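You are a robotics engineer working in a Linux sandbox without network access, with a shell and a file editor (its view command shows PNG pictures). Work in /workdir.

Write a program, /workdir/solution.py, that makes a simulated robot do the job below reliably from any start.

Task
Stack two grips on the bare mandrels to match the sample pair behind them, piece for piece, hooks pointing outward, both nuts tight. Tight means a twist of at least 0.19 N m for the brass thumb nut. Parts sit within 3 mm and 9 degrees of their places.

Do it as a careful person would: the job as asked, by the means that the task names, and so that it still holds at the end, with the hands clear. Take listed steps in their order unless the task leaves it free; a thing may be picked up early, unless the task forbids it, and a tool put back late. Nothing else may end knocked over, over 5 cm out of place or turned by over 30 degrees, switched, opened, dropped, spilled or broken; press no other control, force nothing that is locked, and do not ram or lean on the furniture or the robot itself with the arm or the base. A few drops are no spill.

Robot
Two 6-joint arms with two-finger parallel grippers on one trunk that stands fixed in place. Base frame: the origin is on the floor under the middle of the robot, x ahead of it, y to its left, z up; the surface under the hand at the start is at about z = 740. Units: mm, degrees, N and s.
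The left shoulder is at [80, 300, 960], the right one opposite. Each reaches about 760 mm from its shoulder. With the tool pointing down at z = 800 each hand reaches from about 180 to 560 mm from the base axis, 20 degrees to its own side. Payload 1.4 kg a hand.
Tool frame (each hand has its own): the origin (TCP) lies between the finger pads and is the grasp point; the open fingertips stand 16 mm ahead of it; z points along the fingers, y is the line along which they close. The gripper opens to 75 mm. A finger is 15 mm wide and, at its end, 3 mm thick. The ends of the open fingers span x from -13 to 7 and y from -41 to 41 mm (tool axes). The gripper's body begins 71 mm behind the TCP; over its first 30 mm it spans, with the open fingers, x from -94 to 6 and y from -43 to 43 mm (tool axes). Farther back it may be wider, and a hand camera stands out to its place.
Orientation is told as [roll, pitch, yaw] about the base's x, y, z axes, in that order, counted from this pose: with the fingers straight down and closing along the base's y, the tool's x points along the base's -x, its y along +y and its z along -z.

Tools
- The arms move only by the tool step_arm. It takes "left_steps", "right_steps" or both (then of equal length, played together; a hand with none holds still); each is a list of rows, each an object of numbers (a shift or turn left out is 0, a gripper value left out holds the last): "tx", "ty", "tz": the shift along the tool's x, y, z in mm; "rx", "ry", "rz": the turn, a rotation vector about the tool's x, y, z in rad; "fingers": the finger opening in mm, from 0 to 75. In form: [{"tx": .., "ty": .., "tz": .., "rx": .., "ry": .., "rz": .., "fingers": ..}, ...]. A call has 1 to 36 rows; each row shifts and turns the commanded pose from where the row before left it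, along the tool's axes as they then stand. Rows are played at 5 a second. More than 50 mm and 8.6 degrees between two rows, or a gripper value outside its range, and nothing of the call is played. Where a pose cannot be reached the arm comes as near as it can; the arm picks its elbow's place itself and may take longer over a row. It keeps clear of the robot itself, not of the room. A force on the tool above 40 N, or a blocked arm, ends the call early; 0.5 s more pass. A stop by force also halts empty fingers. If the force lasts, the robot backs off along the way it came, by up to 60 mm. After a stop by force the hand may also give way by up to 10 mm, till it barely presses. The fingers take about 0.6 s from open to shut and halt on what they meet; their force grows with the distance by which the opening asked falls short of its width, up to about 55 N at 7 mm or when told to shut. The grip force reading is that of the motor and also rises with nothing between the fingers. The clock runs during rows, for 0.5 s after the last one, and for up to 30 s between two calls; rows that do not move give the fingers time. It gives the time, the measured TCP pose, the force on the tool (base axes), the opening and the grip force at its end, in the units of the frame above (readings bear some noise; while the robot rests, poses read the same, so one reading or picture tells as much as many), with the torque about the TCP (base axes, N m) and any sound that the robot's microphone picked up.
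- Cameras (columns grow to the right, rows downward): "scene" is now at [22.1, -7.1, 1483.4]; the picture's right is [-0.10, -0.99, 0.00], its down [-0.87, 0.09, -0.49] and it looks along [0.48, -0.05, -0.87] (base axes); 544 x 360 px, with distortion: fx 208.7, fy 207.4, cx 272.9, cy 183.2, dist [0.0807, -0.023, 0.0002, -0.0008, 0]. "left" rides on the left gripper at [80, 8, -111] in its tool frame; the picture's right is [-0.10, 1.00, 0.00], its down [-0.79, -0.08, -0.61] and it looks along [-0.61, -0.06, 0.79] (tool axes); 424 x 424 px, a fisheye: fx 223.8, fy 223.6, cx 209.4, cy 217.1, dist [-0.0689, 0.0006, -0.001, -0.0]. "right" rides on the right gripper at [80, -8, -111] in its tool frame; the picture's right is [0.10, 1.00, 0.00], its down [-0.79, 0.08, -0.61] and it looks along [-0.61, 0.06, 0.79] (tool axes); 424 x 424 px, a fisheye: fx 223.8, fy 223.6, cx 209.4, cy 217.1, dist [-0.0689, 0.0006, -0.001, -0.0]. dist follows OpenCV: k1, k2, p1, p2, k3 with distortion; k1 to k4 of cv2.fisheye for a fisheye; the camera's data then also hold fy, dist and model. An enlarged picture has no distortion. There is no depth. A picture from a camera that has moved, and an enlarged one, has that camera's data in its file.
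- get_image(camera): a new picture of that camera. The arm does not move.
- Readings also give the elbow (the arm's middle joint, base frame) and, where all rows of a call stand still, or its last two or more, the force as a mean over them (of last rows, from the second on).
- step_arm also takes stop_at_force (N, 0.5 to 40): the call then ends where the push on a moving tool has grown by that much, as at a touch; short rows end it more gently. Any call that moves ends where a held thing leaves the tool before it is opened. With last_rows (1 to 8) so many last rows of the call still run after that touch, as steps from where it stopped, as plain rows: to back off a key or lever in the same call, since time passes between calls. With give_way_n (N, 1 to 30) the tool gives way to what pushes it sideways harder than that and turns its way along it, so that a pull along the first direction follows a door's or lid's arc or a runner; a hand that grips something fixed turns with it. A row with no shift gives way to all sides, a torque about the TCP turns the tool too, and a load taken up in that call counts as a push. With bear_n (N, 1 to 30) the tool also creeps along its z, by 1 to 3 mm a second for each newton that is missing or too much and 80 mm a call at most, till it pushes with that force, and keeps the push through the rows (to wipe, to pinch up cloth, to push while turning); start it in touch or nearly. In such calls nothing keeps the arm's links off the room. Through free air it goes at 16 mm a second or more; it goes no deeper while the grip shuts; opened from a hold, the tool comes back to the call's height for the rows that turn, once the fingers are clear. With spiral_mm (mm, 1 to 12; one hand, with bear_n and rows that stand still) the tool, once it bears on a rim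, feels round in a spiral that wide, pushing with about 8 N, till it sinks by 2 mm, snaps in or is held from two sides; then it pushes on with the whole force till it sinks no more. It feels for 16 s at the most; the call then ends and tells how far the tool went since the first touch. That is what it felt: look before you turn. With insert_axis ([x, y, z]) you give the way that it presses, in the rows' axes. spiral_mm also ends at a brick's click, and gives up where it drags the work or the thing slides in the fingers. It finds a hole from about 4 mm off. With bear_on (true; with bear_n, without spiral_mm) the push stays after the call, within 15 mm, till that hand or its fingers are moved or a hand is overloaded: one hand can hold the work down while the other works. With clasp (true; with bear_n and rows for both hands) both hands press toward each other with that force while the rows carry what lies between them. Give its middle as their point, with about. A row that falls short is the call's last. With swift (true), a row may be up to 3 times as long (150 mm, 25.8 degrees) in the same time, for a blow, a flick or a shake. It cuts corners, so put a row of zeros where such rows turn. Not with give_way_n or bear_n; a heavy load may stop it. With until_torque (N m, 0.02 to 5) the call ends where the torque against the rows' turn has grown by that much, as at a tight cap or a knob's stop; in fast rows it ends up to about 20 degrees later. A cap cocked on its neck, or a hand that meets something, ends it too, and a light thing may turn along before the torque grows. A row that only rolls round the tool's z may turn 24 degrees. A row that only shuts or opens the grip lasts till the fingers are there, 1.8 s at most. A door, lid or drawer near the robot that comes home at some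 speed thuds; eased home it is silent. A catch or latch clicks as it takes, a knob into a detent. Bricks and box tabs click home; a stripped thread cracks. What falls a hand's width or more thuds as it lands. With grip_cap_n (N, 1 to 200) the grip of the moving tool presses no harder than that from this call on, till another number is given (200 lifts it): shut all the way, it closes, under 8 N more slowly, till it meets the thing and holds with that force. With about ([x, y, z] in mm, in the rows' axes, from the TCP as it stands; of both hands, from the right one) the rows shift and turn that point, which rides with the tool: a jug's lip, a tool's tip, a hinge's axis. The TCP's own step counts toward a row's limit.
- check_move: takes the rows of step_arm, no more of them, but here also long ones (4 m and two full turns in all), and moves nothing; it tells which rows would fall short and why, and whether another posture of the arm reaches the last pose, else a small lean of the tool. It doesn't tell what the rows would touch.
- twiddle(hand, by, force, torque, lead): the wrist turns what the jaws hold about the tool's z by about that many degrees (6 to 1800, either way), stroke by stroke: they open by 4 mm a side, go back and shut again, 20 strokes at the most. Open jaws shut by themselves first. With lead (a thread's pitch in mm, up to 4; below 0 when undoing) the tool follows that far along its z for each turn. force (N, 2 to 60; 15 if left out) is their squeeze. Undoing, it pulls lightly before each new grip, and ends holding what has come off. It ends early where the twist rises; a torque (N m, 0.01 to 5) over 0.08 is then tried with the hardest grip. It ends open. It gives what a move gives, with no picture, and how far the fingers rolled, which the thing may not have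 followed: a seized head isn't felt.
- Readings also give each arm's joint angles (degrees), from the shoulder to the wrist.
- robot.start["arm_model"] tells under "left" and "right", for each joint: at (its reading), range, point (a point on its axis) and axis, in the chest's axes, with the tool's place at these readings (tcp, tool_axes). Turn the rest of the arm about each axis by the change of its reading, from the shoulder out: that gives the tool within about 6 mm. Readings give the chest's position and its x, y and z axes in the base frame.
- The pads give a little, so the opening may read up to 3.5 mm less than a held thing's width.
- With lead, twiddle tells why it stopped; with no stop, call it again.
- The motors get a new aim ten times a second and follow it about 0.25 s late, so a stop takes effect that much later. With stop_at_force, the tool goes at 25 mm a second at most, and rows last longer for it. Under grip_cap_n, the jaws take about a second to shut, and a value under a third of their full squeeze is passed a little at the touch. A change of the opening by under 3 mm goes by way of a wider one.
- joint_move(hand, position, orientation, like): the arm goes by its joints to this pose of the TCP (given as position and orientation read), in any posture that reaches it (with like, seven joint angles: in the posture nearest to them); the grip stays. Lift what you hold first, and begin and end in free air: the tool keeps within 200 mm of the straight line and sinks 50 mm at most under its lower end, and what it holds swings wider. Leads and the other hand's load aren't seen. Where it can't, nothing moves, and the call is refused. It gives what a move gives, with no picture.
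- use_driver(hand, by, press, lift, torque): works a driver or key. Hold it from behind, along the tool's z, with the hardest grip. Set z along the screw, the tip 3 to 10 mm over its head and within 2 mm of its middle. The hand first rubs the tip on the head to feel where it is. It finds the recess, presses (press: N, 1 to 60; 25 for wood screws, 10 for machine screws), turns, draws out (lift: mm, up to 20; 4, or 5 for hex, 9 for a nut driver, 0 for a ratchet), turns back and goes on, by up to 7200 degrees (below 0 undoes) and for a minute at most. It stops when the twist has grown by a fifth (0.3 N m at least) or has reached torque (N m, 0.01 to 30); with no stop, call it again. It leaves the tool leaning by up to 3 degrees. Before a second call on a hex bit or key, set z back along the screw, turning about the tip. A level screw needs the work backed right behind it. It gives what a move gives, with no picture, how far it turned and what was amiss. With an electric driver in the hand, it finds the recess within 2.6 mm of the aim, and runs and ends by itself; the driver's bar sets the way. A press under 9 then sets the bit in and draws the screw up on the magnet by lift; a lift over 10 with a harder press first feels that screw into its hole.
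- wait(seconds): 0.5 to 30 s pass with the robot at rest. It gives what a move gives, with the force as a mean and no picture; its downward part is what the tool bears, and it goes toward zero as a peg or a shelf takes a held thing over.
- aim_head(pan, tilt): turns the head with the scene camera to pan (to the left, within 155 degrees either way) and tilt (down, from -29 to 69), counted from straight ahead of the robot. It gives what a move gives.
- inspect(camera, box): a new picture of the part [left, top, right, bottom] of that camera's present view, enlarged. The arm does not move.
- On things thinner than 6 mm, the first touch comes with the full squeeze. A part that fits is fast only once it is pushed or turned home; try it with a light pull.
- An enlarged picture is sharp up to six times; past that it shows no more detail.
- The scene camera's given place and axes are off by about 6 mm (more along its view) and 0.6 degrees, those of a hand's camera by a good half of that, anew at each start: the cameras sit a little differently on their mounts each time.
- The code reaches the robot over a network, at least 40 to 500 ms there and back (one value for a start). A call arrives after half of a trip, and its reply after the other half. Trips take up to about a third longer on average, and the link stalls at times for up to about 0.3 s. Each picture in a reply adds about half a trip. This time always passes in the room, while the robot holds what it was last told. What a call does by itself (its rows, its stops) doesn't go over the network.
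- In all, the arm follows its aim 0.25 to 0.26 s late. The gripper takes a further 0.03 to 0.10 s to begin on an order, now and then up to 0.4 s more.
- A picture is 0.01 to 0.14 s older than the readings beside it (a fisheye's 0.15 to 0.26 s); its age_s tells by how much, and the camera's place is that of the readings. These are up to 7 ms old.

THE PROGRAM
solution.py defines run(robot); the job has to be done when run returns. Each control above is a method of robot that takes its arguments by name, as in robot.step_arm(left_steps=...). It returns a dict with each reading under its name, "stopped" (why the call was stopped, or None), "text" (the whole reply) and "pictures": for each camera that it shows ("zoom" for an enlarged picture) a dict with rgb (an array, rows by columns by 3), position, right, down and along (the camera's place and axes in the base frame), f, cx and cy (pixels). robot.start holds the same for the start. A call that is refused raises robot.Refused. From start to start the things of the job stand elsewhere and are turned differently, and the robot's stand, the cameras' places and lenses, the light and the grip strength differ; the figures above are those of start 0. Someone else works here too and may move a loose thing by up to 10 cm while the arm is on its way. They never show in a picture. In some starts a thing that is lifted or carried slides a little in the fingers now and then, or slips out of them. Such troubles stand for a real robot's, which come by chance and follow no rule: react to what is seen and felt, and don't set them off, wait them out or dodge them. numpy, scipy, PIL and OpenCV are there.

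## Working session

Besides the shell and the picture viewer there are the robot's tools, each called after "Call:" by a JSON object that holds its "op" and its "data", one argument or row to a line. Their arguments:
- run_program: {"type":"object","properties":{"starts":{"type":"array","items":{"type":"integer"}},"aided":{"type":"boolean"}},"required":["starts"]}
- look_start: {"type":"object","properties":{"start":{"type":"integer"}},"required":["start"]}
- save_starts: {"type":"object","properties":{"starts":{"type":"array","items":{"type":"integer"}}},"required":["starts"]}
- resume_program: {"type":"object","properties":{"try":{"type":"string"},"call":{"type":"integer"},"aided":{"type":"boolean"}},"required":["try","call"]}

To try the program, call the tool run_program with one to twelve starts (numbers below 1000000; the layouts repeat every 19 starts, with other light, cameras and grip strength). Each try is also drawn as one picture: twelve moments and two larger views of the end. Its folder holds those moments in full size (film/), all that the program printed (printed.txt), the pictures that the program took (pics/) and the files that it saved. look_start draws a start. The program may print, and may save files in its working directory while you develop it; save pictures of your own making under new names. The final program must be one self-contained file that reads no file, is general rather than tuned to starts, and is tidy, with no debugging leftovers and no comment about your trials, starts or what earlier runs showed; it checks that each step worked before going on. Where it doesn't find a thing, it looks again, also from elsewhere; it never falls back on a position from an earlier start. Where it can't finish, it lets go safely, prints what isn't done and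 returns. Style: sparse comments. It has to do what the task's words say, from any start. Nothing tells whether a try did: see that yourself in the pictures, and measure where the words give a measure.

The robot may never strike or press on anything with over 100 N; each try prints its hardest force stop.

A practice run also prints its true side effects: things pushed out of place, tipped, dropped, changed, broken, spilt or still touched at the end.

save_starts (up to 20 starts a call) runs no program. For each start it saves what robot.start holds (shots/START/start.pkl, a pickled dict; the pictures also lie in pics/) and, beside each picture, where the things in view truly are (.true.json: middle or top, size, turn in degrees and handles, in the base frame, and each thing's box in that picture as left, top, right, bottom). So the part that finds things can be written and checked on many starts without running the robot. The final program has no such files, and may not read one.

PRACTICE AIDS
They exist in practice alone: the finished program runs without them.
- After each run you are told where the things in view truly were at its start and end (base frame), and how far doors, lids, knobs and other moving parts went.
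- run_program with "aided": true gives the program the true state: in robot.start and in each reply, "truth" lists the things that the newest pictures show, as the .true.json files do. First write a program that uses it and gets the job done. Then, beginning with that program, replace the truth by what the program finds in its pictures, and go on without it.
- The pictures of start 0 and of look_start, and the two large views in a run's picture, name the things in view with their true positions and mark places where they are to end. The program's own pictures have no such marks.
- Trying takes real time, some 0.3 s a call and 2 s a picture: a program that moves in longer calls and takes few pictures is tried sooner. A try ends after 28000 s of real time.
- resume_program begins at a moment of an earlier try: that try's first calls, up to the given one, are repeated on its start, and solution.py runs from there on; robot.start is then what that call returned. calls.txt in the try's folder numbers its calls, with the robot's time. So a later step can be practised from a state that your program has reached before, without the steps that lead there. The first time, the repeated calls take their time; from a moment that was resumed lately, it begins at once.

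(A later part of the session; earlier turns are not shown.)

```bash
cd /workdir && cat src/a_geom.py src/b_cam.py src/c_shape.py src/d_fit.py
```

```text
import copy
import functools
import heapq
import itertools
import math

import cv2
import numpy as np
from scipy import ndimage, optimize, spatial
from scipy.spatial.transform import Rotation

SIDES = {"left": 1.0, "right": -1.0}
UP = np.array([0.0, 0.0, 1.0])
DOWN_TOOL = np.diag([-1.0, 1.0, -1.0])


# ---------------------------------------------------------------- geometry

def rot(axis, deg):
    c, s = math.cos(math.radians(deg)), math.sin(math.radians(deg))
    if axis == "x":
        return np.array([[1, 0, 0], [0, c, -s], [0, s, c]])
    if axis == "y":
        return np.array([[c, 0, s], [0, 1, 0], [-s, 0, c]])
    return np.array([[c, -s, 0], [s, c, 0], [0, 0, 1]])


def expm(v):
    return cv2.Rodrigues(np.asarray(v, float).reshape(3, 1))[0]


def logm(R):
    return Rotation.from_matrix(R).as_rotvec()


def pose(R=None, p=(0, 0, 0)):
    T = np.eye(4)
    if R is not None:
        T[:3, :3] = R
    T[:3, 3] = p
    return T


def squared(R):
    u, _, vt = np.linalg.svd(R)
    return u @ vt


def inv(T):
    return pose(T[:3, :3].T, -T[:3, :3].T @ T[:3, 3])


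def apply(T, pts):
    return np.asarray(pts, float) @ T[:3, :3].T + T[:3, 3]


def shifted(T, d):
    return pose(T[:3, :3], T[:3, 3] + d)


def unit(v):
    v = np.asarray(v, float)
    return v / (np.linalg.norm(v, axis=-1, keepdims=True) + 1e-12)


def wrap(a, period=360.0):
    return (a + period / 2) % period - period / 2


def angle_between(Ra, Rb):
    return math.degrees(np.linalg.norm(logm(Ra.T @ Rb)))


def yaw_of(T):
    return math.degrees(math.atan2(T[1, 0], T[0, 0]))


def tilt_of(T):
    return math.degrees(math.acos(np.clip(T[2, 2], -1, 1)))


def tool_axes(heading, lean=0.0):
    """Fingers down, then leant by `lean` toward `heading`; they close across the heading."""
    return rot("z", heading) @ rot("y", -lean) @ DOWN_TOOL


# -------------------------------------------------------------- kinematics

UPPER, FORE, WRIST = 264.0, math.hypot(60.0, 245.0), 74.0
FORE_BEND = math.degrees(math.atan2(60.0, 245.0))
HAND = np.array([44.0, 0.0, 166.3])
Q_LOW = np.array([-148.0, -38.0, 2.0, -88.0, 2.0, -118.0])
Q_HIGH = np.array([173.0, 118.0, 165.0, 88.0, 178.0, 118.0])


def chain(side, q):
    """Tool pose, and a point and the axis of each of the six joints."""
    s = -SIDES[side]
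    p0 = np.array([60.0, -300.0 * s, 960.0])
    R = rot("z", s * q[0])
    across = R[:, 1]
    p1 = p0 + 20.0 * R[:, 0]
    R = R @ rot("y", q[1])
    p2 = p1 + UPPER * R[:, 2]
    R = R @ rot("y", q[2])
    p3 = p2 + R @ [-60.0, 0.0, 245.0]
    R = R @ rot("y", q[3])
    p4 = p3 + WRIST * R[:, 2]
    a4 = s * R[:, 0]
    R = R @ rot("x", s * (q[4] - 90.0)) @ rot("z", s * q[5])
    return (pose(R, p4 + R @ HAND), np.array([p0, p1, p2, p3, p4, p4]),
            np.array([s * UP, across, across, across, a4, s * R[:, 2]]))


def joints_for(side, T):
    """Joint angles for a tool pose, elbow up, and the arm's spare length in mm."""
    s = -SIDES[side]
    R = T[:3, :3]
    w = T[:3, 3] - R @ HAND - [60.0, -300.0 * s, 960.0]
    turn = math.degrees(math.atan2(w[1], w[0]))
    L = rot("z", -turn) @ R
    swing = -math.degrees(math.asin(max(-1.0, min(1.0, L[1, 2]))))
    pitch = math.degrees(math.atan2(L[0, 2], L[2, 2])) % 360.0
    roll = math.degrees(math.atan2(L[1, 0], L[1, 1]))
    r = math.hypot(w[0], w[1]) - 20.0 - WRIST * math.sin(math.radians(pitch))
    h = w[2] - WRIST * math.cos(math.radians(pitch))
    d = math.hypot(r, h)
    bend = math.acos(max(-1.0, min(1.0, (d * d - UPPER ** 2 - FORE ** 2) / (2 * UPPER * FORE))))
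    lift = math.degrees(math.atan2(r, h) - math.atan2(FORE * math.sin(bend), UPPER + FORE * math.cos(bend)))
    elbow = math.degrees(bend) + FORE_BEND
    return np.array([s * turn, lift, elbow, pitch - lift - elbow, 90.0 + s * swing, s * roll]), UPPER + FORE - d


def wrist_room(q):
    """How much farther the wrist bends; that is the less, the more the arm is stretched."""
    return 79 + 0.2 * (q[2] - q[1]) - q[3]


def reach_margin(side, T):
    """Distance to the nearest limit, in degrees of a joint or mm of stretch."""
    q, spare = joints_for(side, T)
    return min(spare, (q - Q_LOW).min(), (Q_HIGH - q).min(), wrist_room(q))


# ----------------------------------------------------------------- cameras

class Lens:
    def __init__(self, pic):
        self.fx, self.fy = pic["f"], pic.get("fy", pic["f"])
        self.cx, self.cy = pic["cx"], pic["cy"]
        self.model, self.k = pic.get("model"), pic.get("dist")
        self.h, self.w = pic["rgb"].shape[:2]

    def project(self, d):
        """Pixels of points given in the camera's own frame."""
        d = np.asarray(d, float)
        k = self.k
        if self.model == "fisheye":
            r = np.hypot(d[..., 0], d[..., 1]) + 1e-9
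            t = np.arctan2(r, d[..., 2])
            g = t * (1 + k[0] * t ** 2 + k[1] * t ** 4 + k[2] * t ** 6 + k[3] * t ** 8) / r
            x, y = d[..., 0] * g, d[..., 1] * g
        else:
            z = np.maximum(d[..., 2], 1e-3)
            x, y = d[..., 0] / z, d[..., 1] / z
            if self.model == "radial":
                r2 = np.minimum(x * x + y * y, 3.0)
                g = 1 + k[0] * r2 + k[1] * r2 ** 2 + k[4] * r2 ** 3
                x, y = (x * g + 2 * k[2] * x * y + k[3] * (r2 + 2 * x * x),
                        y * g + 2 * k[3] * x * y + k[2] * (r2 + 2 * y * y))
        return np.stack([self.cx + self.fx * x, self.cy + self.fy * y], -1)

    def holds(self, uv, border=0.0):
        return ((uv[..., 0] >= border) & (uv[..., 0] <= self.w - 1 - border)
                & (uv[..., 1] >= border) & (uv[..., 1] <= self.h - 1 - border))


def camera_pose(pic):
    return pose(squared(np.array([pic["right"], pic["down"], pic["along"]]).T), pic["position"])


# ------------------------------------------------------------------ shapes

def oval(z, back, front, half, power=2.35, n=40):
    u = (np.arange(n) + 0.5) * 2 * np.pi / n
    x, y = (np.sign(v) * np.abs(v) ** (2 / power) for v in (np.cos(u), np.sin(u)))
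    return np.c_[(front + back) / 2 + x * (front - back) / 2, y * half, np.full(n, float(z))]


def oblong(z, a, b):
    return np.array([[a, b, z], [-a, b, z], [-a, -b, z], [a, -b, z]], float)


def along_edges(A, B, gap):
    """Points about `gap` apart on the segments A-B, their directions and their shares of length."""
    if not len(A):
        return np.zeros((0, 3)), np.zeros((0, 3)), np.zeros(0)
    length = np.linalg.norm(B - A, axis=1)
    n = np.maximum(1, np.round(length / gap)).astype(int)
    i = np.repeat(np.arange(len(A)), n)
    t = (np.arange(n.sum()) - np.repeat(np.cumsum(n) - n, n) + 0.5) / n[i]
    return A[i] + (B - A)[i] * t[:, None], unit(B - A)[i], length[i] / n[i] / gap


def hull_planes(points):
    planes = spatial.ConvexHull(np.reshape(points, (-1, 3))).equations
    return np.unique(planes.round(3), axis=0)


def hidden_by(planes, P, eye, grow=0.0):
    """Whether a convex body, grown by `grow`, lies between the points and the eye."""
    at = P @ planes[:, :3].T + planes[:, 3] - grow
    slope = (eye - P) @ planes[:, :3].T
    t = -at / np.where(np.abs(slope) < 1e-9, 1e-9, slope)
    enter = np.maximum(np.where(slope < 0, t, 0.0).max(1), 0.0)
    return enter < np.minimum(np.where(slope >= 0, t, 1.0).min(1), 1.0)


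class Solid:
    """A body lofted through rings of points, with sharp rims and flat markings on its ends."""

    def __init__(self, rings, marks=(), rims=True, gap=2.0, cuts=(), floor=True):
        self.V = V = np.array(rings, float)
        self.next = np.roll(V, -1, 1)
        self.normal = np.cross(self.next[:-1] - V[1:], self.next[1:] - V[:-1])
        self.middle = (V[:-1] + V[1:] + self.next[:-1] + self.next[1:]) / 4
        self.marks, self.rims, self.gap, self.floor = marks, rims, gap, floor
        bounds = [0, *cuts, len(V) - 1]
        self.pieces = [V[a:b + 1].reshape(-1, 3) for a, b in zip(bounds, bounds[1:])]
        self.hulls = [hull_planes(p) for p in self.pieces]
        self.points = V.reshape(-1, 3)
        self.height = self.points[:, 2].max()

    def hides(self, P, eye, grow=0.0):
        return np.any([hidden_by(h, P, eye, grow) for h in self.hulls], axis=0)

    def edges(self, eye):
        V = self.V
        side = np.einsum("kjd,kjd->kj", self.normal, eye - self.middle) > 0
        below, above = eye[2] < V[0, 0, 2], eye[2] > V[-1, 0, 2]
        n = V.shape[1]
        facing = np.vstack([np.full(n, below), side, np.full(n, above)])
        level = facing[:-1] != facing[1:]
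        if self.rims:
            level[0] |= below
            level[-1] |= above
        level[0] &= self.floor
        upright = side != np.roll(side, 1, 1)
        A, B = [V[level], V[:-1][upright]], [self.next[level], V[1:][upright]]
        P, D, W = along_edges(np.vstack(A), np.vstack(B), self.gap)
        if len(self.hulls) > 1:
            keep = ~self.hides(P, eye, -0.8)
            P, D, W = P[keep], D[keep], W[keep]
        for mark in self.marks:
            if above if mark[0, 2] > V[0, 0, 2] else below:
                p, d, w = along_edges(mark, np.roll(mark, -1, 0), self.gap / 2)
                P, D, W = np.vstack([P, p]), np.vstack([D, d]), np.r_[W, w]
        return P, D, W


class Outline:
    """A flat polygon, seen from above."""

    def __init__(self, corners, gap=3.0):
        self.found = along_edges(corners, np.roll(corners, -1, 0), gap)
        self.points, self.pieces, self.hulls = corners, [], []

    def edges(self, eye):
        return self.found

    def hides(self, P, eye, grow=0.0):
        return np.zeros(len(P), bool)


class Group:
    """Placed bodies that hide each other."""

    def __init__(self, members):
        self.members = list(members)
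        self.points = np.vstack([apply(T, b.points) for b, T in self.members])

    def edges(self, eye):
        parts = []
        for k, (body, T) in enumerate(self.members):
            P, D, W = body.edges(apply(inv(T), eye))
            parts.append((apply(T, P), D @ T[:3, :3].T, W, np.full(len(P), k)))
        P, D, W, owner = (np.concatenate(a) for a in zip(*parts))
        keep = np.ones(len(P), bool)
        for k, (body, T) in enumerate(self.members):
            ask = keep & (owner != k)
            keep[ask] = ~body.hides(apply(inv(T), P[ask]), apply(inv(T), eye), -0.3)
        return P[keep], D[keep], W[keep]


def slotted(levels, **options):
    height = levels[-1][0]
    return Solid([oval(*level) for level in levels], [oblong(0, 6.5, 3.5), oblong(height, 6.5, 3.5)], **options)


def barrel(height, swell):
    t = np.linspace(0, 1, 7 if swell else 2)
    return slotted([(height * a, -18 - g, 18 + g, 14 + g) for a, g in zip(t, swell * np.sin(np.pi * t))])


def disc(z, radius, n=24):
    return oval(z, -radius, radius, radius, 2.0, n)


# A part's origin is the middle of its slot on the underside; x runs along the slot, toward the hook.
SHAPES = {
    "ring": barrel(8, 0),
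    "ferrule": barrel(16, 0),
    "short block": barrel(28, 1),
    "long block": barrel(40, 2),
    "pommel": slotted([(0, -18, 18, 14), (6, -18, 19, 14), (12, -18, 24, 14.5), (18, -18, 36, 15), (24, -18, 43, 15),
                       (29, -17.5, 40, 14.5), (32, -16, 30, 13)], rims=False, cuts=(2,)),
    "nut": Solid([disc(z, r, 40) for z, r in ((0, 10.8), (1.2, 12.1), (10.8, 12.1), (12, 10.8))],
                 [disc(0, 3.2, 16), disc(12, 3.2, 16)], gap=1.5),
}


# ----------------------------------------------------- fitting shapes to edges

EDGE = 0.045    # slope of relative brightness per pixel that counts as half an edge


def cone(d):
    """Axis and half angle of a cone from the origin round the points."""
    axis = unit(d.mean(0))
    return axis, math.acos(np.clip((unit(d) @ axis).min(), -1, 1))


class View:
    """A picture and the pose of its camera in the frame in which things are fitted."""

    def __init__(self, pic, C=None):
        self.lens = Lens(pic)
        self.C = camera_pose(pic) if C is None else C
        self.rgb = pic["rgb"].astype(np.float32)
        self.smooth = cv2.GaussianBlur(self.rgb, (0, 0), 0.8)
        self.maps, self.screens = {}, []

    def pixels(self, P):
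        return self.lens.project(apply(inv(self.C), P))

    def on_plane(self, uv, z):
        uv = np.asarray(uv, float)
        ray = np.stack([(uv[..., 0] - self.lens.cx) / self.lens.fx, (uv[..., 1] - self.lens.cy) / self.lens.fy,
                        np.ones(uv.shape[:-1])], -1) @ self.C[:3, :3].T
        return self.C[:3, 3] + ray * ((z - self.C[2, 3]) / ray[..., 2:])

    def scale(self, p):
        """Pixels per mm at a point."""
        return self.lens.fx / max(apply(inv(self.C), p)[2], 1.0)

    def sample(self, uv, image=None):
        m = np.asarray(uv, np.float32).reshape(len(uv), -1, 2)
        out = cv2.remap(self.smooth if image is None else image, m[..., 0], m[..., 1], cv2.INTER_LINEAR,
                        borderMode=cv2.BORDER_REPLICATE)
        return out.reshape(*np.shape(uv)[:-1], -1)

    def behind(self, items, grow=1.0):
        """This view, with placed bodies that hide what lies behind them."""
        view = copy.copy(self)
        view.screens = list(self.screens)
        for body, T in items:
            X = inv(self.C) @ T
            for piece, planes in zip(body.pieces, body.hulls):
                normals = planes[:, :3] @ X[:3, :3].T
                view.screens.append((np.c_[normals, planes[:, 3] - normals @ X[:3, 3] - grow], *cone(apply(X, piece))))
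        return view

    def visible(self, d, border=3.0):
        """Which points, given in the camera's frame, show in the picture."""
        keep = self.lens.holds(self.lens.project(d), border) & (d[:, 2] > 5)
        rays = unit(d)
        for planes, axis, spread in self.screens:
            ask = keep & (rays @ axis > math.cos(spread + 0.03))
            if ask.any():
                keep[ask] = ~hidden_by(planes, d[ask], np.zeros(3))
        return keep

    def colours(self, P):
        """The colours at those of the points that show."""
        P = P[self.visible(apply(inv(self.C), P))]
        return self.sample(self.pixels(P)) if len(P) else np.zeros((0, 3))

    def outline(self, body, T, border=3.0):
        """The body's edge points, their pixels, normals in the picture and weights."""
        P, D, W = body.edges(apply(inv(T), self.C[:3, 3]))
        X = inv(self.C) @ T
        d = apply(X, P)
        uv = self.lens.project(d)
        tangent = self.lens.project(apply(X, P + 0.1 * D)) - uv
        length = np.linalg.norm(tangent, axis=1)
        W = W * np.minimum(1.0, length * np.linalg.norm(d, axis=1) / (0.1 * self.lens.fx))
        keep = self.visible(d, border)
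        return P[keep], uv[keep], unit(tangent[keep][:, ::-1] * [1, -1]), W[keep]

    def edge_maps(self, step):
        """Edge strength for twelve directions, on a grid of `step` pixels."""
        if step not in self.maps:
            img = cv2.GaussianBlur(self.rgb, (0, 0), max(0.7, 0.5 * step))
            level = cv2.blur(img.mean(2), (2 * step + 3,) * 2) + 25.0
            gx, gy = (cv2.Sobel(img, cv2.CV_32F, *o, scale=0.125 * step ** 0.6) for o in ((1, 0), (0, 1)))
            xx, xy, yy = (((a * b).mean(2) / level ** 2)[::step, ::step] for a, b in ((gx, gx), (gx, gy), (gy, gy)))
            maps = []
            for a in np.arange(12) * np.pi / 12:
                c, s = math.cos(a), math.sin(a)
                across = np.maximum(c * c * xx + 2 * c * s * xy + s * s * yy, 0)
                r = np.sqrt(across) * (across / (xx + yy + 1e-9)) ** 3
                maps.append(cv2.GaussianBlur((r / (r + EDGE)).astype(np.float32), (0, 0), 0.7))
            self.maps[step] = np.array(maps)
        return self.maps[step]

    def slide(self, body, T, reach, step):
        """Edge support of the outline for every shift of it by up to `reach` pixels."""
        maps = self.edge_maps(step)
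        _, uv, normal, W = self.outline(body, T, -reach)
        n = int(reach / step) + 1
        total = np.zeros((2 * n + 1, 2 * n + 1), np.float32)
        bins = np.round(np.arctan2(normal[:, 1], normal[:, 0]) / (np.pi / 12)).astype(int) % 12
        for (u, v), k, w in zip(np.round(uv / step).astype(int), bins, W.astype(np.float32)):
            patch = maps[k, max(v - n, 0):max(v + n + 1, 0), max(u - n, 0):max(u + n + 1, 0)]
            top, left = max(n - v, 0), max(n - u, 0)
            total[top:top + patch.shape[0], left:left + patch.shape[1]] += w * patch
        return total / (W.sum() + 1e-6), n

    def edge_offsets(self, uv, normal, width):
        """Offset along each normal of the likeliest edge, and that edge's strength."""
        n = int(2.5 * width) + 3
        s = np.arange(-n, n + 1.0)
        side = normal[:, ::-1] * [1, -1]
        grid = uv[:, None, None] + s[:, None, None] * normal[:, None, None] \
            + np.array([-2.0, 0.0, 2.0])[:, None] * side[:, None, None]
        colour = self.sample(grid).mean(2)
        slope = np.sqrt(((colour[:, 2:] - colour[:, :-2]) ** 2).mean(2)) / 2
        level = ndimage.uniform_filter1d(colour.mean(2), 7, axis=1)[:, 2:-2] + 25.0
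        mid = slope[:, 1:-1]
        strength = mid / level / (mid / level + EDGE)
        peak = (mid >= slope[:, :-2]) & (mid > slope[:, 2:])
        merit = peak * strength ** 1.5 * np.exp(-0.5 * (s[2:-2] / width) ** 2)
        i, k = np.arange(len(uv)), merit.argmax(1)
        a, b, c = slope[i, k], slope[i, k + 1], slope[i, k + 2]
        fine = np.clip(0.5 * (a - c) / np.minimum(a - 2 * b + c, -1e-6), -0.5, 0.5)
        return s[2:-2][k] + fine, strength[i, k] * peak[i, k]


def moved(T, x):
    """T after a shift x[:3] (mm) and a turn x[3:] (degrees) in its own axes."""
    return T @ pose(expm(np.radians(x[3:])), x[:3])


def offset(A, B):
    D = inv(A) @ B
    return np.r_[D[:3, 3], np.degrees(logm(D[:3, :3]))]


class Fit:
    """A pose, the mean edge support of its outline, that outline's visible length and its information."""

    def __init__(self, T, score=0.0, length=0.0, info=np.zeros((6, 6))):
        self.T, self.score, self.length, self.info = T, score, length, info
        self.merit = length * (score - 0.25)


def refine(views, body, T, sigma, widths=(5, 3, 2, 1.3, 1), anchor=None):
    """Pull a body's pose onto the pictures' edges; `sigma` says how far it may stray from `anchor`."""
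    anchor = T if anchor is None else anchor
    prior = np.diag(1.0 / np.asarray(sigma, float) ** 2)
    for width in widths:
        rows = []
        for view in views:
            P, uv, normal, W = view.outline(body, T)
            if len(P) < 4:
                continue
            gap, strength = view.edge_offsets(uv, normal, width)
            J = np.stack([((view.pixels(apply(moved(T, 0.01 * e), P)) - uv) * normal).sum(1) / 0.01
                          for e in np.eye(6)], 1)
            rows.append((J, gap, strength, W))
        if not rows:
            return Fit(T)
        J, gap, strength, W = (np.concatenate(a) for a in zip(*rows))
        x, away = np.zeros(6), offset(anchor, T)
        for tolerance in (width, 0.7 * width, 0.5 * width + 0.1):
            miss = gap - J @ x
            w = W * strength ** 2 / (1 + (miss / tolerance) ** 2) ** 2 / (0.5 + 0.5 * width) ** 2
            info = J.T @ (J * w[:, None])
            x = np.linalg.solve(info + prior, J.T @ (w * gap) - prior @ away)
        T = moved(T, x)
    support = W * strength * np.exp(-0.5 * ((gap - J @ x) / 0.9) ** 2)
    return Fit(T, support.sum() / W.sum(), W.sum(), info)


def search(view, body, poses, reach, step, keep=3, on_level=False):
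    """The best few of the given poses, each shifted across the picture by up to `reach` pixels."""
    found = []
    for T in poses:
        total, n = view.slide(body, T, reach, step)
        peaks = np.argwhere(total >= cv2.dilate(total, np.ones((5, 5), np.uint8)))
        for v, u in peaks[np.argsort(-total[tuple(peaks.T)])[:2]]:
            found.append((total[v, u], T, step * np.array([u - n, v - n], float)))
    found.sort(key=lambda f: -f[0])
    out = []
    for _, T, shift in found[:keep]:
        p = apply(T, body.points.mean(0))
        ray = unit(p - view.C[:3, 3])
        axes = np.eye(3)[:2] if on_level else np.linalg.svd(ray[None])[2][1:]
        J = (view.pixels(p + axes) - view.pixels(p)).T
        out.append(shifted(T, np.linalg.solve(J, shift) @ axes))
    return out


def locate(view, body, T, sigma, reach, turns=()):
    """The best fit within `reach` mm of T, tried from T and from T turned in the given ways."""
    poses = [T] + [moved(T, np.r_[0, 0, 0, turn]) for turn in turns]
    starts = [T] + search(view, body, poses, reach * view.scale(T[:3, 3]), 2, 3)
    return max((refine([view], body, X, sigma, anchor=T) for X in starts), key=lambda f: f.merit)
```

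```bash
cd /workdir && cat src/e_scene.py src/e_things.py src/f_arm.py
```

```text
# ------------------------------------------------------------------ the bench

TABLE_Z = 740.0
PLATE_H = 16.0
MANDREL_Y = 60.0
TIP_Z, THREAD_Z = 144.0, 124.0
LABEL_X = -35.0

# A plate's origin is midway between its mandrels on its top; x points away from the robot.
LABEL = Outline(oblong(0, 11, 55) + [LABEL_X, 0, 0])
PLATE = Solid([oblong(z, 42, 114.5) + [-8.5, 0, 0] for z in (-PLATE_H, 0)], gap=12.0)
BAR = Solid([oblong(0, 3, 6), oblong(THREAD_Z - 7, 3, 6), oblong(THREAD_Z, 2.4, 3)], rims=False, gap=3.0)
THREAD = Solid([disc(THREAD_Z, 3), disc(TIP_Z - 2, 3), disc(TIP_Z, 1.7)], rims=False, gap=1.0, floor=False)
BOLT = Solid([disc(z, 6.5, 6) for z in (0, 4)], gap=3.0)


def at(x=0.0, y=0.0, z=0.0, yaw=0.0):
    return pose(rot("z", yaw), (x, y, z))


def fixture_members():
    members = [(LABEL, at()), (PLATE, at())]
    for s in (1, -1):
        members += [(BAR, at(y=s * MANDREL_Y)), (THREAD, at(y=s * MANDREL_Y)), (BOLT, at(y=s * 100, yaw=30))]
    return members


def plan_view(view, z, xs, ys):
    X = np.stack([*np.meshgrid(xs, ys, indexing="ij"), np.full((len(xs), len(ys)), z)], -1)
    uv = view.pixels(X)
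    return view.sample(uv, view.rgb), view.lens.holds(uv)


def find_labels(view):
    """Rough poses of the two labelled plates, the nearer one first, from a whole scene picture."""
    res = 3.0
    xs, ys = np.arange(250, 950, res), np.arange(-700, 700, res)
    plan, seen = plan_view(view, TABLE_Z + PLATE_H, xs, ys)
    pale = np.log(plan[..., 1:].mean(2) + 10).astype(np.float32)
    u, v = np.meshgrid(np.arange(-12, 13) * res, np.arange(-26, 27) * res, indexing="ij")
    yaws, maps = np.arange(-30, 31, 5), []
    for yaw in yaws:
        a, b = (np.stack([u, v], -1) @ rot("z", yaw)[:2, :2]).transpose(2, 0, 1)

        def mean(mask):
            return cv2.filter2D(pale, -1, (mask / mask.sum()).astype(np.float32))

        inner = [mean((np.abs(a) < 9) & (np.abs(b - c) < 17)) for c in (-36, 0, 36)]
        outer = [mean((np.abs(a - c) < 4) & (np.abs(b) < w)) for c, w in ((-19, 50), (19, 30))]
        outer += [mean((np.abs(a) < 9) & (np.abs(b - c) < 6)) for c in (-67, 67)]
        maps.append(np.mean(inner, 0) + np.min(inner, 0) - 2 * np.max(outer, 0))
    best = np.max(maps, 0) * cv2.erode(seen.astype(np.uint8), np.ones((25, 53), np.uint8))
    peaks = np.argwhere((best >= cv2.dilate(best, np.ones((25, 25), np.uint8))) & (best > 0.12))
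    found = [(best[i, j], at(xs[i], ys[j], TABLE_Z + PLATE_H, yaws[np.argmax([m[i, j] for m in maps])])
              @ at(x=-LABEL_X)) for i, j in peaks]
    pairs = [(min(a[0], b[0]), a[1], b[1]) for a in found for b in found
             if 120 < (inv(a[1]) @ b[1])[0, 3] < 420 and abs((inv(a[1]) @ b[1])[1, 3]) < 150]
    return max(pairs, key=lambda p: p[0])[1:] if pairs else None


def fit_plate(view, members, roughs):
    """A plate's level pose from an enlarged picture."""
    body = Group(members)
    poses = search(view, body, [T @ at(yaw=a) for T in roughs for a in range(-20, 21, 2)], 60, 2, 6, True)
    fit = max((refine([view], body, T, (10, 10, 0.1, 0.1, 0.1, 3)) for T in poses), key=lambda f: f.score)
    return at(*fit.T[:2, 3], TABLE_Z + PLATE_H, yaw_of(fit.T)) if fit.score > 0.35 else None


# ------------------------------------------------------------- the loose parts

# Mean and spread of a top face's brightness, redness and yellowness against the bench top, as logarithms.
TINTS = {
    "brass": ((-0.40, 0.12, 0.70), (0.45, 0.08, 0.14)),
    "steel": ((-0.05, -0.15, -0.18), (0.28, 0.06, 0.06)),
    "black": ((-0.70, -0.06, -0.11), (0.20, 0.06, 0.06)),
    "white": ((0.50, -0.15, -0.16), (0.12, 0.06, 0.06)),
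    "red": ((-0.35, 0.87, -0.04), (0.20, 0.16, 0.08)),
    "dark": ((-0.40, 0.18, -0.05), (0.15, 0.05, 0.05)),
    "pale": ((0.31, -0.03, 0.09), (0.11, 0.06, 0.05)),
}
FLANKS = {
    "brass": ((-0.90, 0.26, 1.00), (0.35, 0.10, 0.25)),
    "steel": ((-0.65, 0.02, 0.03), (0.25, 0.05, 0.05)),
    "black": ((-0.90, -0.02, -0.02), (0.20, 0.06, 0.06)),
    "white": ((0.40, -0.08, -0.07), (0.20, 0.05, 0.05)),
    "red": ((-0.45, 0.80, 0.02), (0.20, 0.20, 0.10)),
    "dark": ((-0.60, 0.20, -0.02), (0.20, 0.05, 0.05)),
    "pale": ((0.10, 0.07, 0.16), (0.22, 0.05, 0.05)),
}
KINDS = [("brass", "ferrule"), ("steel", "ferrule"), ("brass", "ring"), ("black", "ring"), ("white", "ring"),
         ("red", "ring"), ("dark", "long block"), ("pale", "short block"), ("dark", "pommel"), ("pale", "pommel"),
         ("brass", "nut")]
NUT = ("brass", "nut")


class Thing:
    def __init__(self, kind, T, merit=0.0):
        self.kind, self.T, self.merit, self.checked = kind, T, merit, None
        self.tint, self.shape = kind
        self.body, self.name = SHAPES[self.shape], " ".join(kind)

    @property
    def middle(self):
        return apply(self.T, self.body.points.mean(0))


class Stack:
    """A mandrel, the kinds that belong on it from the foot up, and how many of them are on."""

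    def __init__(self, plate, side, kinds, count=0):
        self.side, self.kinds, self.count = side, kinds, count
        self.foot = plate @ at(y=SIDES[side] * MANDREL_Y, yaw=90 * SIDES[side])
        self.nut_gap, self.tight = 0.0, False

    def seat(self, k):
        return sum(SHAPES[shape].height for _, shape in self.kinds[:k])

    def piece(self, k):
        return SHAPES[self.kinds[k][1]], self.foot @ at(z=self.seat(k) + self.nut_gap * (self.kinds[k] == NUT))

    def pieces(self, finished=False):
        return [self.piece(k) for k in range(len(self.kinds) if finished else self.count)]

    @property
    def wanted(self):
        return self.kinds[self.count:]


def tint_of(colour, bench):
    d = np.log(colour + 5.0) - np.log(bench + 5.0)
    return np.stack([d.mean(-1), d[..., 0] - d[..., 1], d[..., 1] - d[..., 2]], -1)


def face_tint(view, shape, T):
    """The tint of a part's top face against the bench round it."""
    height = SHAPES[shape].height
    face = view.colours(apply(T, disc(height, 7.5) if shape == "nut" else oval(height, -12, 12, 9.5)))
    bench = view.colours(np.vstack([disc(TABLE_Z, r) for r in (36, 48, 60)]) + T[:3, 3] * [1, 1, 0])
    return tint_of(np.median(face, 0), np.median(bench, 0)) if len(face) and len(bench) else np.full(3, 9.0)


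def misfit(tint, model):
    return (((tint - model[0]) / model[1]) ** 2).sum(-1)


def yaws_of(shape, step):
    return np.arange(0, {"nut": 1, "pommel": 360}.get(shape, 180), step)


def odd_spots(view, fixed):
    """Pixels at which something stands out from the bench top, the plainest first."""
    small = cv2.resize(view.rgb, None, fx=0.25, fy=0.25, interpolation=cv2.INTER_AREA).astype(np.uint8)
    bench = cv2.resize(cv2.medianBlur(small, 35), view.rgb.shape[1::-1]).astype(np.float32)
    odd = np.minimum(np.linalg.norm(tint_of(view.smooth, bench) / np.float32([0.13, 0.04, 0.045]), axis=2), 4)
    for body, T in fixed:
        for piece in body.pieces:
            if apply(inv(view.C) @ T, piece)[:, 2].min() > 5:
                hull = cv2.convexHull(view.pixels(apply(T, piece)).astype(np.int32))
                cv2.fillConvexPoly(odd, hull, 0)
                cv2.polylines(odd, [hull], True, 0, 5)
    scale = view.scale(view.on_plane([view.lens.cx, view.lens.cy], TABLE_Z))
    odd = cv2.GaussianBlur(odd, (0, 0), 5 * scale)
    peaks = np.argwhere((odd >= cv2.dilate(odd, np.ones((int(16 * scale),) * 2, np.uint8))) & (odd > 1.5))
    return peaks[np.argsort(-odd[tuple(peaks.T)])][:, ::-1].astype(float)


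def identify(view, uv):
    """For each kind of part, the one that best explains the edges and the tint near a pixel."""
    guesses = {}
    for shape, body in SHAPES.items():
        middle = view.on_plane(uv, TABLE_Z + 0.6 * body.height)
        poses = [at(*middle[:2], TABLE_Z, yaw) @ at(x=-body.points[:, 0].mean()) for yaw in yaws_of(shape, 15)]
        reach = (26 if shape == "pommel" else 18) * view.scale(middle)
        for T in search(view, body, poses, reach, 2, 3, True):
            fit = refine([view], body, T, (5, 5, 0.1, 0.1, 0.1, 10), (3, 2, 1.3, 1))
            tint = face_tint(view, shape, fit.T)
            for kind in KINDS:
                merit = fit.merit - 1.5 * misfit(tint, TINTS[kind[0]])
                if kind[1] == shape and fit.score > 0.3 and (kind not in guesses or merit > guesses[kind].merit):
                    guesses[kind] = Thing(kind, fit.T, merit)
    return sorted(guesses.values(), key=lambda t: -t.merit)


def find_things(view, fixed):
    """The loose parts in an enlarged picture, each as a list of guesses; `fixed` are the other bodies."""
    view, found = view.behind(fixed), []
    for uv in odd_spots(view, fixed)[:30]:
        p = view.on_plane(uv, TABLE_Z + 8)
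        near = min(math.hypot(p[0] - 60, p[1] - 300 * s) for s in (1, -1))
        clear = view.behind([(g[0].body, g[0].T) for g in found], 3).visible(apply(inv(view.C), [p]), 8)[0]
        if clear and near < 850 and p[0] > 190:
            guesses = identify(view, uv)
            if guesses and guesses[0].merit > 4:
                found.append(guesses)
    return found


def sort_out(sightings, wanted):
    """One thing for each place, with the kinds shared out so that they match the wanted ones."""
    places = []
    for guesses in sorted(sightings, key=lambda g: -g[0].merit):
        if all(np.linalg.norm((guesses[0].middle - g[0].middle)[:2]) > 26 for g in places):
            places.append(guesses)
    things = [g[0] for g in places]
    worth = np.array([[max([t.merit - g[0].merit + 10 + 0.01 * t.merit for t in g if t.kind == kind] + [0])
                       for kind in wanted] for g in places]).reshape(len(places), len(wanted))
    for i, k in zip(*optimize.linear_sum_assignment(-worth)):
        if worth[i, k] > 0:
            things[i] = next(t for t in places[i] if t.kind == wanted[k])
    return things


def read_stack(view, foot):
    """The kinds in a finished grip from the foot up, and how badly they explain its colours."""
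    bench = np.median(view.colours(np.vstack([disc(TABLE_Z, r) for r in (90, 100)]) + foot[:3, 3] * [1, 1, 0]), 0)
    flank = np.array([[[-14, y, z] for y in range(-7, 8, 2)] for z in np.arange(-3, TIP_Z) + 0.5])
    tints = tint_of(np.median(view.sample(view.pixels(apply(foot, flank))), 1), bench)
    sums = {name: np.r_[0, np.cumsum(np.minimum(misfit(tints, model), 16))] for name, model in FLANKS.items()}
    readings = []
    for first in range(7):
        ways = {0: (0.0, [])}
        for z in range(0, int(THREAD_Z), 4):
            for kind in KINDS[:-1] if z in ways else []:
                top = z + int(SHAPES[kind[1]].height)
                if top <= TIP_Z - 12:
                    cost = ways[z][0] + 10 + sums[kind[0]][first + top] - sums[kind[0]][first + z]
                    ways[top] = min(ways.get(top, (np.inf,)), (cost, ways[z][1] + [kind]))
        readings += [(cost / top, kinds + [NUT]) for top, (cost, kinds) in ways.items() if top > THREAD_Z]
    return min(readings)[::-1]


# -------------------------------------------------------------------- the arms

OPEN = 75.0
STICK = np.array([0.12, 0.38, 0.24, 0.25, 0.32, 0.28])      # by how many degrees a joint trails its aim
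FINEST = np.array([0.05, 0.1, 0.1, 0.12, 0.12, 0.3])
# Sections of a finger: z, front and back x, inner face, outer face at the front and at the back.
FINGER = [(-32, 6.3, -48.3, 2.25, 17.2, 12.0), (-8, 6.0, -25.8, 0.5, 7.6, 5.0),
          (14.5, 7.4, -6.3, -0.1, 2.7, 0.7), (16, 5.6, -2.6, -0.05, 2.0, 2.0)]


def finger(sign):
    rings = np.array([[[f, o, z], [b, ob, z], [b, i, z], [f, i, z]] for z, f, b, i, o, ob in FINGER])
    return Solid(rings if sign > 0 else (rings * [1, -1, 1])[:, ::-1], rims=False, gap=1.0, floor=False)


FINGERS = {1: finger(1), -1: finger(-1)}
PALM = Solid([oblong(z, 55, 60) + [-39, 0, 0] for z in (-101, -62)])


def fingers_at(T, opening):
    return [(body, T @ at(y=sign * opening / 2)) for sign, body in FINGERS.items()]


def read_pose(reply, side):
    roll, pitch, yaw = reply[side + "_orientation"]
    return pose(rot("z", yaw) @ rot("y", pitch) @ rot("x", roll) @ DOWN_TOOL, reply[side + "_position"])


def between(A, B, step, turn=6.0):
    """Poses on the straight way from A to B, without A."""
    n = max(1, math.ceil(np.linalg.norm(B[:3, 3] - A[:3, 3]) / step),
            math.ceil(angle_between(A[:3, :3], B[:3, :3]) / turn))
    w = logm(A[:3, :3].T @ B[:3, :3])
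    return [pose(A[:3, :3] @ expm(w * k / n), A[:3, 3] + (B[:3, 3] - A[:3, 3]) * k / n) for k in range(1, n + 1)]


def reachable(side, T):
    """T, or the pose next to it that lies inside the arm's limits."""
    q, spare = joints_for(side, T)
    inside = np.clip(q, np.maximum(Q_LOW + 1, [-180, -180, 22, -180, -180, -180]), Q_HIGH - 1)
    if np.all(inside == q) and wrist_room(q) > 2:
        return T
    inside[[1, 3]] -= (inside[2] - q[2]) / 2
    inside[3] += min(wrist_room(inside) - 2, 0)
    return chain(side, inside)[0]


def paced(poses, start, top=45.0):
    """Some of the poses, so spaced that the hand starts and ends gently."""
    chain_of = [start] + poses
    way = np.cumsum([max(np.linalg.norm(A[:3, 3] - B[:3, 3]), 5.6 * angle_between(A[:3, :3], B[:3, :3]))
                     for A, B in zip(chain_of, poses)])
    kept, last = [], 0.0
    for T, here, ahead in zip(poses, way, way[1:]):
        if ahead - last > min(top, 15 + 0.4 * min(last, way[-1] - here)):
            kept.append(T)
            last = here
    return kept + poses[-1:]


class Slack:
    """Kalman estimate of how the hand's true pose differs from the motors' reading.

    The state holds errors of the arm's foot, of the joints and of the tool, and a remainder that
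    only holds near the posture in which it was last seen."""

    SIGMA = np.array([7, 7, 3, .7, .7, .4] + [1.5] * 6 + [1, 1, 1, .4, .4, .4] + [.8, .8, .8, .2, .2, .2])

    def __init__(self, side):
        self.side, self.foot = side, at(60, 300 * SIDES[side], 960)
        self.x, self.P, self.q = np.zeros(24), np.diag(self.SIGMA ** 2), np.zeros(6)

    def fade(self, q):
        return np.r_[np.ones(18), np.full(6, math.exp(-np.linalg.norm(q - self.q) / 60))]

    def model(self, q, x):
        return moved(self.foot, x[:6]) @ inv(self.foot) @ moved(chain(self.side, q + x[6:12])[0], x[12:18] + x[18:])

    def true(self, T):
        q = joints_for(self.side, T)[0]
        return self.model(q, self.x * self.fade(q)) @ inv(chain(self.side, q)[0]) @ T

    def reading(self, T, rounds=3):
        X = T
        for _ in range(rounds):
            X = X @ inv(self.true(X)) @ T
        return pose(squared(X[:3, :3]), X[:3, 3])

    def predict(self, read, seen):
        """The state at this posture, and where a thing seen from the tool lies, with its derivative."""
        q = joints_for(self.side, read)[0]
        fade = self.fade(q)
        x, P = self.x * fade, self.P * np.outer(fade, fade) + np.diag(self.SIGMA ** 2 * (1 - fade ** 2))
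        T = self.model(q, x) @ seen
        H = np.stack([offset(T, self.model(q, x + 0.01 * e) @ seen) / 0.01 for e in np.eye(24)], 1)
        return q, x, P, T, H

    def spread(self, read, seen):
        _, _, P, _, H = self.predict(read, seen)
        return np.sqrt(np.diag(H @ P @ H.T))

    def learn(self, read, seen, known, noise):
        self.q, x, P, T, H = self.predict(read, seen)
        gain = P @ H.T @ np.linalg.inv(H @ P @ H.T + noise)
        self.x, self.P = x + gain @ offset(T, known), P - gain @ H @ P


class Arm:
    def __init__(self, robot, side):
        self.robot, self.side, self.slack = robot, side, Slack(side)
        self.take(robot.start)
        self.aim, self.aim_known = self.read, False
        self.opening = OPEN
        start = robot.start["pictures"][side]
        self.lens, self.given_mount = Lens(start), inv(self.read) @ camera_pose(start)
        self.mount_fix = np.eye(4)
        self.failures = []

    def take(self, reply):
        self.read = read_pose(reply, self.side)
        self.joints = [float(a) for a in reply[self.side + "_joint angles"]]
        self.width = reply[self.side + "_grip_width"]
        self.force = np.array(reply[self.side + "_wrist_force"])
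        self.torque = np.array(reply[self.side + "_wrist_torque"])
        return reply

    @property
    def T(self):
        return self.slack.true(self.read)

    @property
    def lag(self):
        return np.linalg.norm(self.read[:3, 3] - self.aim[:3, 3])

    def margin(self, T):
        return reach_margin(self.side, self.slack.reading(T, 1))

    def play(self, aims, **options):
        """Send the commanded pose through `aims`; tell why the call ended early, if it did."""
        rows = []
        for goal in aims:
            for T in between(self.aim, reachable(self.side, goal), 48.0, 8.3):
                D = inv(self.aim) @ T
                shift, turn = D[:3, 3].round(1), logm(D[:3, :3]).round(4)       # as finely as the robot takes them
                self.aim = self.aim @ pose(expm(turn), shift)
                values = [*shift, *turn, self.opening]
                rows.append(dict(zip(("tx", "ty", "tz", "rx", "ry", "rz", "fingers"), map(float, values))))
        for k in range(0, len(rows), 36):
            reply = self.take(self.robot.step_arm(**{self.side + "_steps": rows[k:k + 36]}, **options))
            if reply["stopped"]:
                self.aim, self.aim_known = self.read, False
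                return reply["stopped"]
        return None

    def follow(self, path, **options):
        return self.play([self.slack.reading(T) for T in path], **options)

    def correct(self, T, step=6.0):
        """Go straight to T, aiming each joint that has to move so far ahead as its friction takes."""
        path = [joints_for(self.side, X)[0] for X in between(self.read, self.slack.reading(T), step)]
        now, aim = (joints_for(self.side, X)[0] for X in (self.read, self.aim))
        way = np.sign(path[-1] - now)
        lead = way * np.clip(way * (aim - now), STICK, STICK + 0.3)
        lead = np.where(np.abs(path[-1] - now) > FINEST, lead, aim - path[-1])
        return self.play([chain(self.side, q + lead)[0] for q in path]) or ("it fell short" if self.lag > 25 else None)

    def settle(self, T, tolerance, tries, H=np.eye(4)):
        """Correct the hand's pose till the frame H on it is within `tolerance`, in its own axes, of its place."""
        for _ in range(tries):
            if np.all(np.abs(offset(T @ H, self.T @ H)) <= [*tolerance, 1.5, 1.5, 1.5]):
                break
            stop = self.correct(T)
            if stop:
                return stop
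        return None

    def jump(self, T):
        self.aim = self.slack.reading(T)
        angles = Rotation.from_matrix(self.aim[:3, :3] @ DOWN_TOOL).as_euler("xyz", degrees=True)
        reply = self.robot.joint_move(hand=self.side, position=self.aim[:3, 3].tolist(), orientation=angles.tolist(),
                                      like=self.joints)
        self.aim_known = not self.take(reply)["stopped"]

    def set_fingers(self, opening, rows=1, **options):
        self.opening = opening
        return self.play([self.aim] * rows, **options)

    def place(self, view):
        view.C = self.T @ view.mount
        return view

    def view_of(self, pic):
        view = View(pic)
        view.mount = self.mount_fix @ inv(self.read) @ view.C
        return self.place(view).behind(fingers_at(self.T, self.width) + [(PALM, self.T)])

    def wide(self):
        return self.view_of(self.robot.get_image(camera=self.side)["pictures"][self.side])

    def zoom(self, point, radius):
        d = apply(inv(self.T @ self.mount_fix @ self.given_mount), point)
        half = int(np.clip(self.lens.fx * math.atan2(radius, np.linalg.norm(d)), 30, 150))
        u, v = np.clip(self.lens.project(d), half, [self.lens.w - half, self.lens.h - half]).astype(int).tolist()
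        reply = self.robot.inspect(camera=self.side, box=[u - half, v - half, u + half, v + half])
        return self.view_of(reply["pictures"]["zoom"])

    def learn(self, fit, known, sigma, views=()):
        """Use a fitted thing whose pose is known to within `sigma`; give back its pose thereafter."""
        seen = inv(self.T) @ fit.T
        noise = np.linalg.inv(fit.info / 9 + 1e-6 * np.eye(6)) + np.diag(np.square(sigma))
        self.slack.learn(self.read, seen, known, noise)
        for view in views:
            self.place(view)
        return self.T @ seen

    def find_fingers(self):
        """Learn where the camera truly sits from a picture of the open fingers."""
        view = self.zoom(apply(self.T, [0, 0, 3]), 58)
        view.screens = []
        body, T = Group(fingers_at(np.eye(4), OPEN)), self.T
        ray = unit(T[:3, 3] - view.C[:3, 3])
        fits = [refine([view], body, search(view, body, [shifted(T, d * ray)], 40, 1, 1)[0],
                       [4, 4, 4, .3, .3, .3], (3, 3, 2, 1.5, 1), T) for d in range(-15, 16, 3)]
        best = max(fits, key=lambda f: f.score)
        if best.score > 0.4:
            self.mount_fix = inv(best.T) @ T @ self.mount_fix
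        return best.score > 0.4
```

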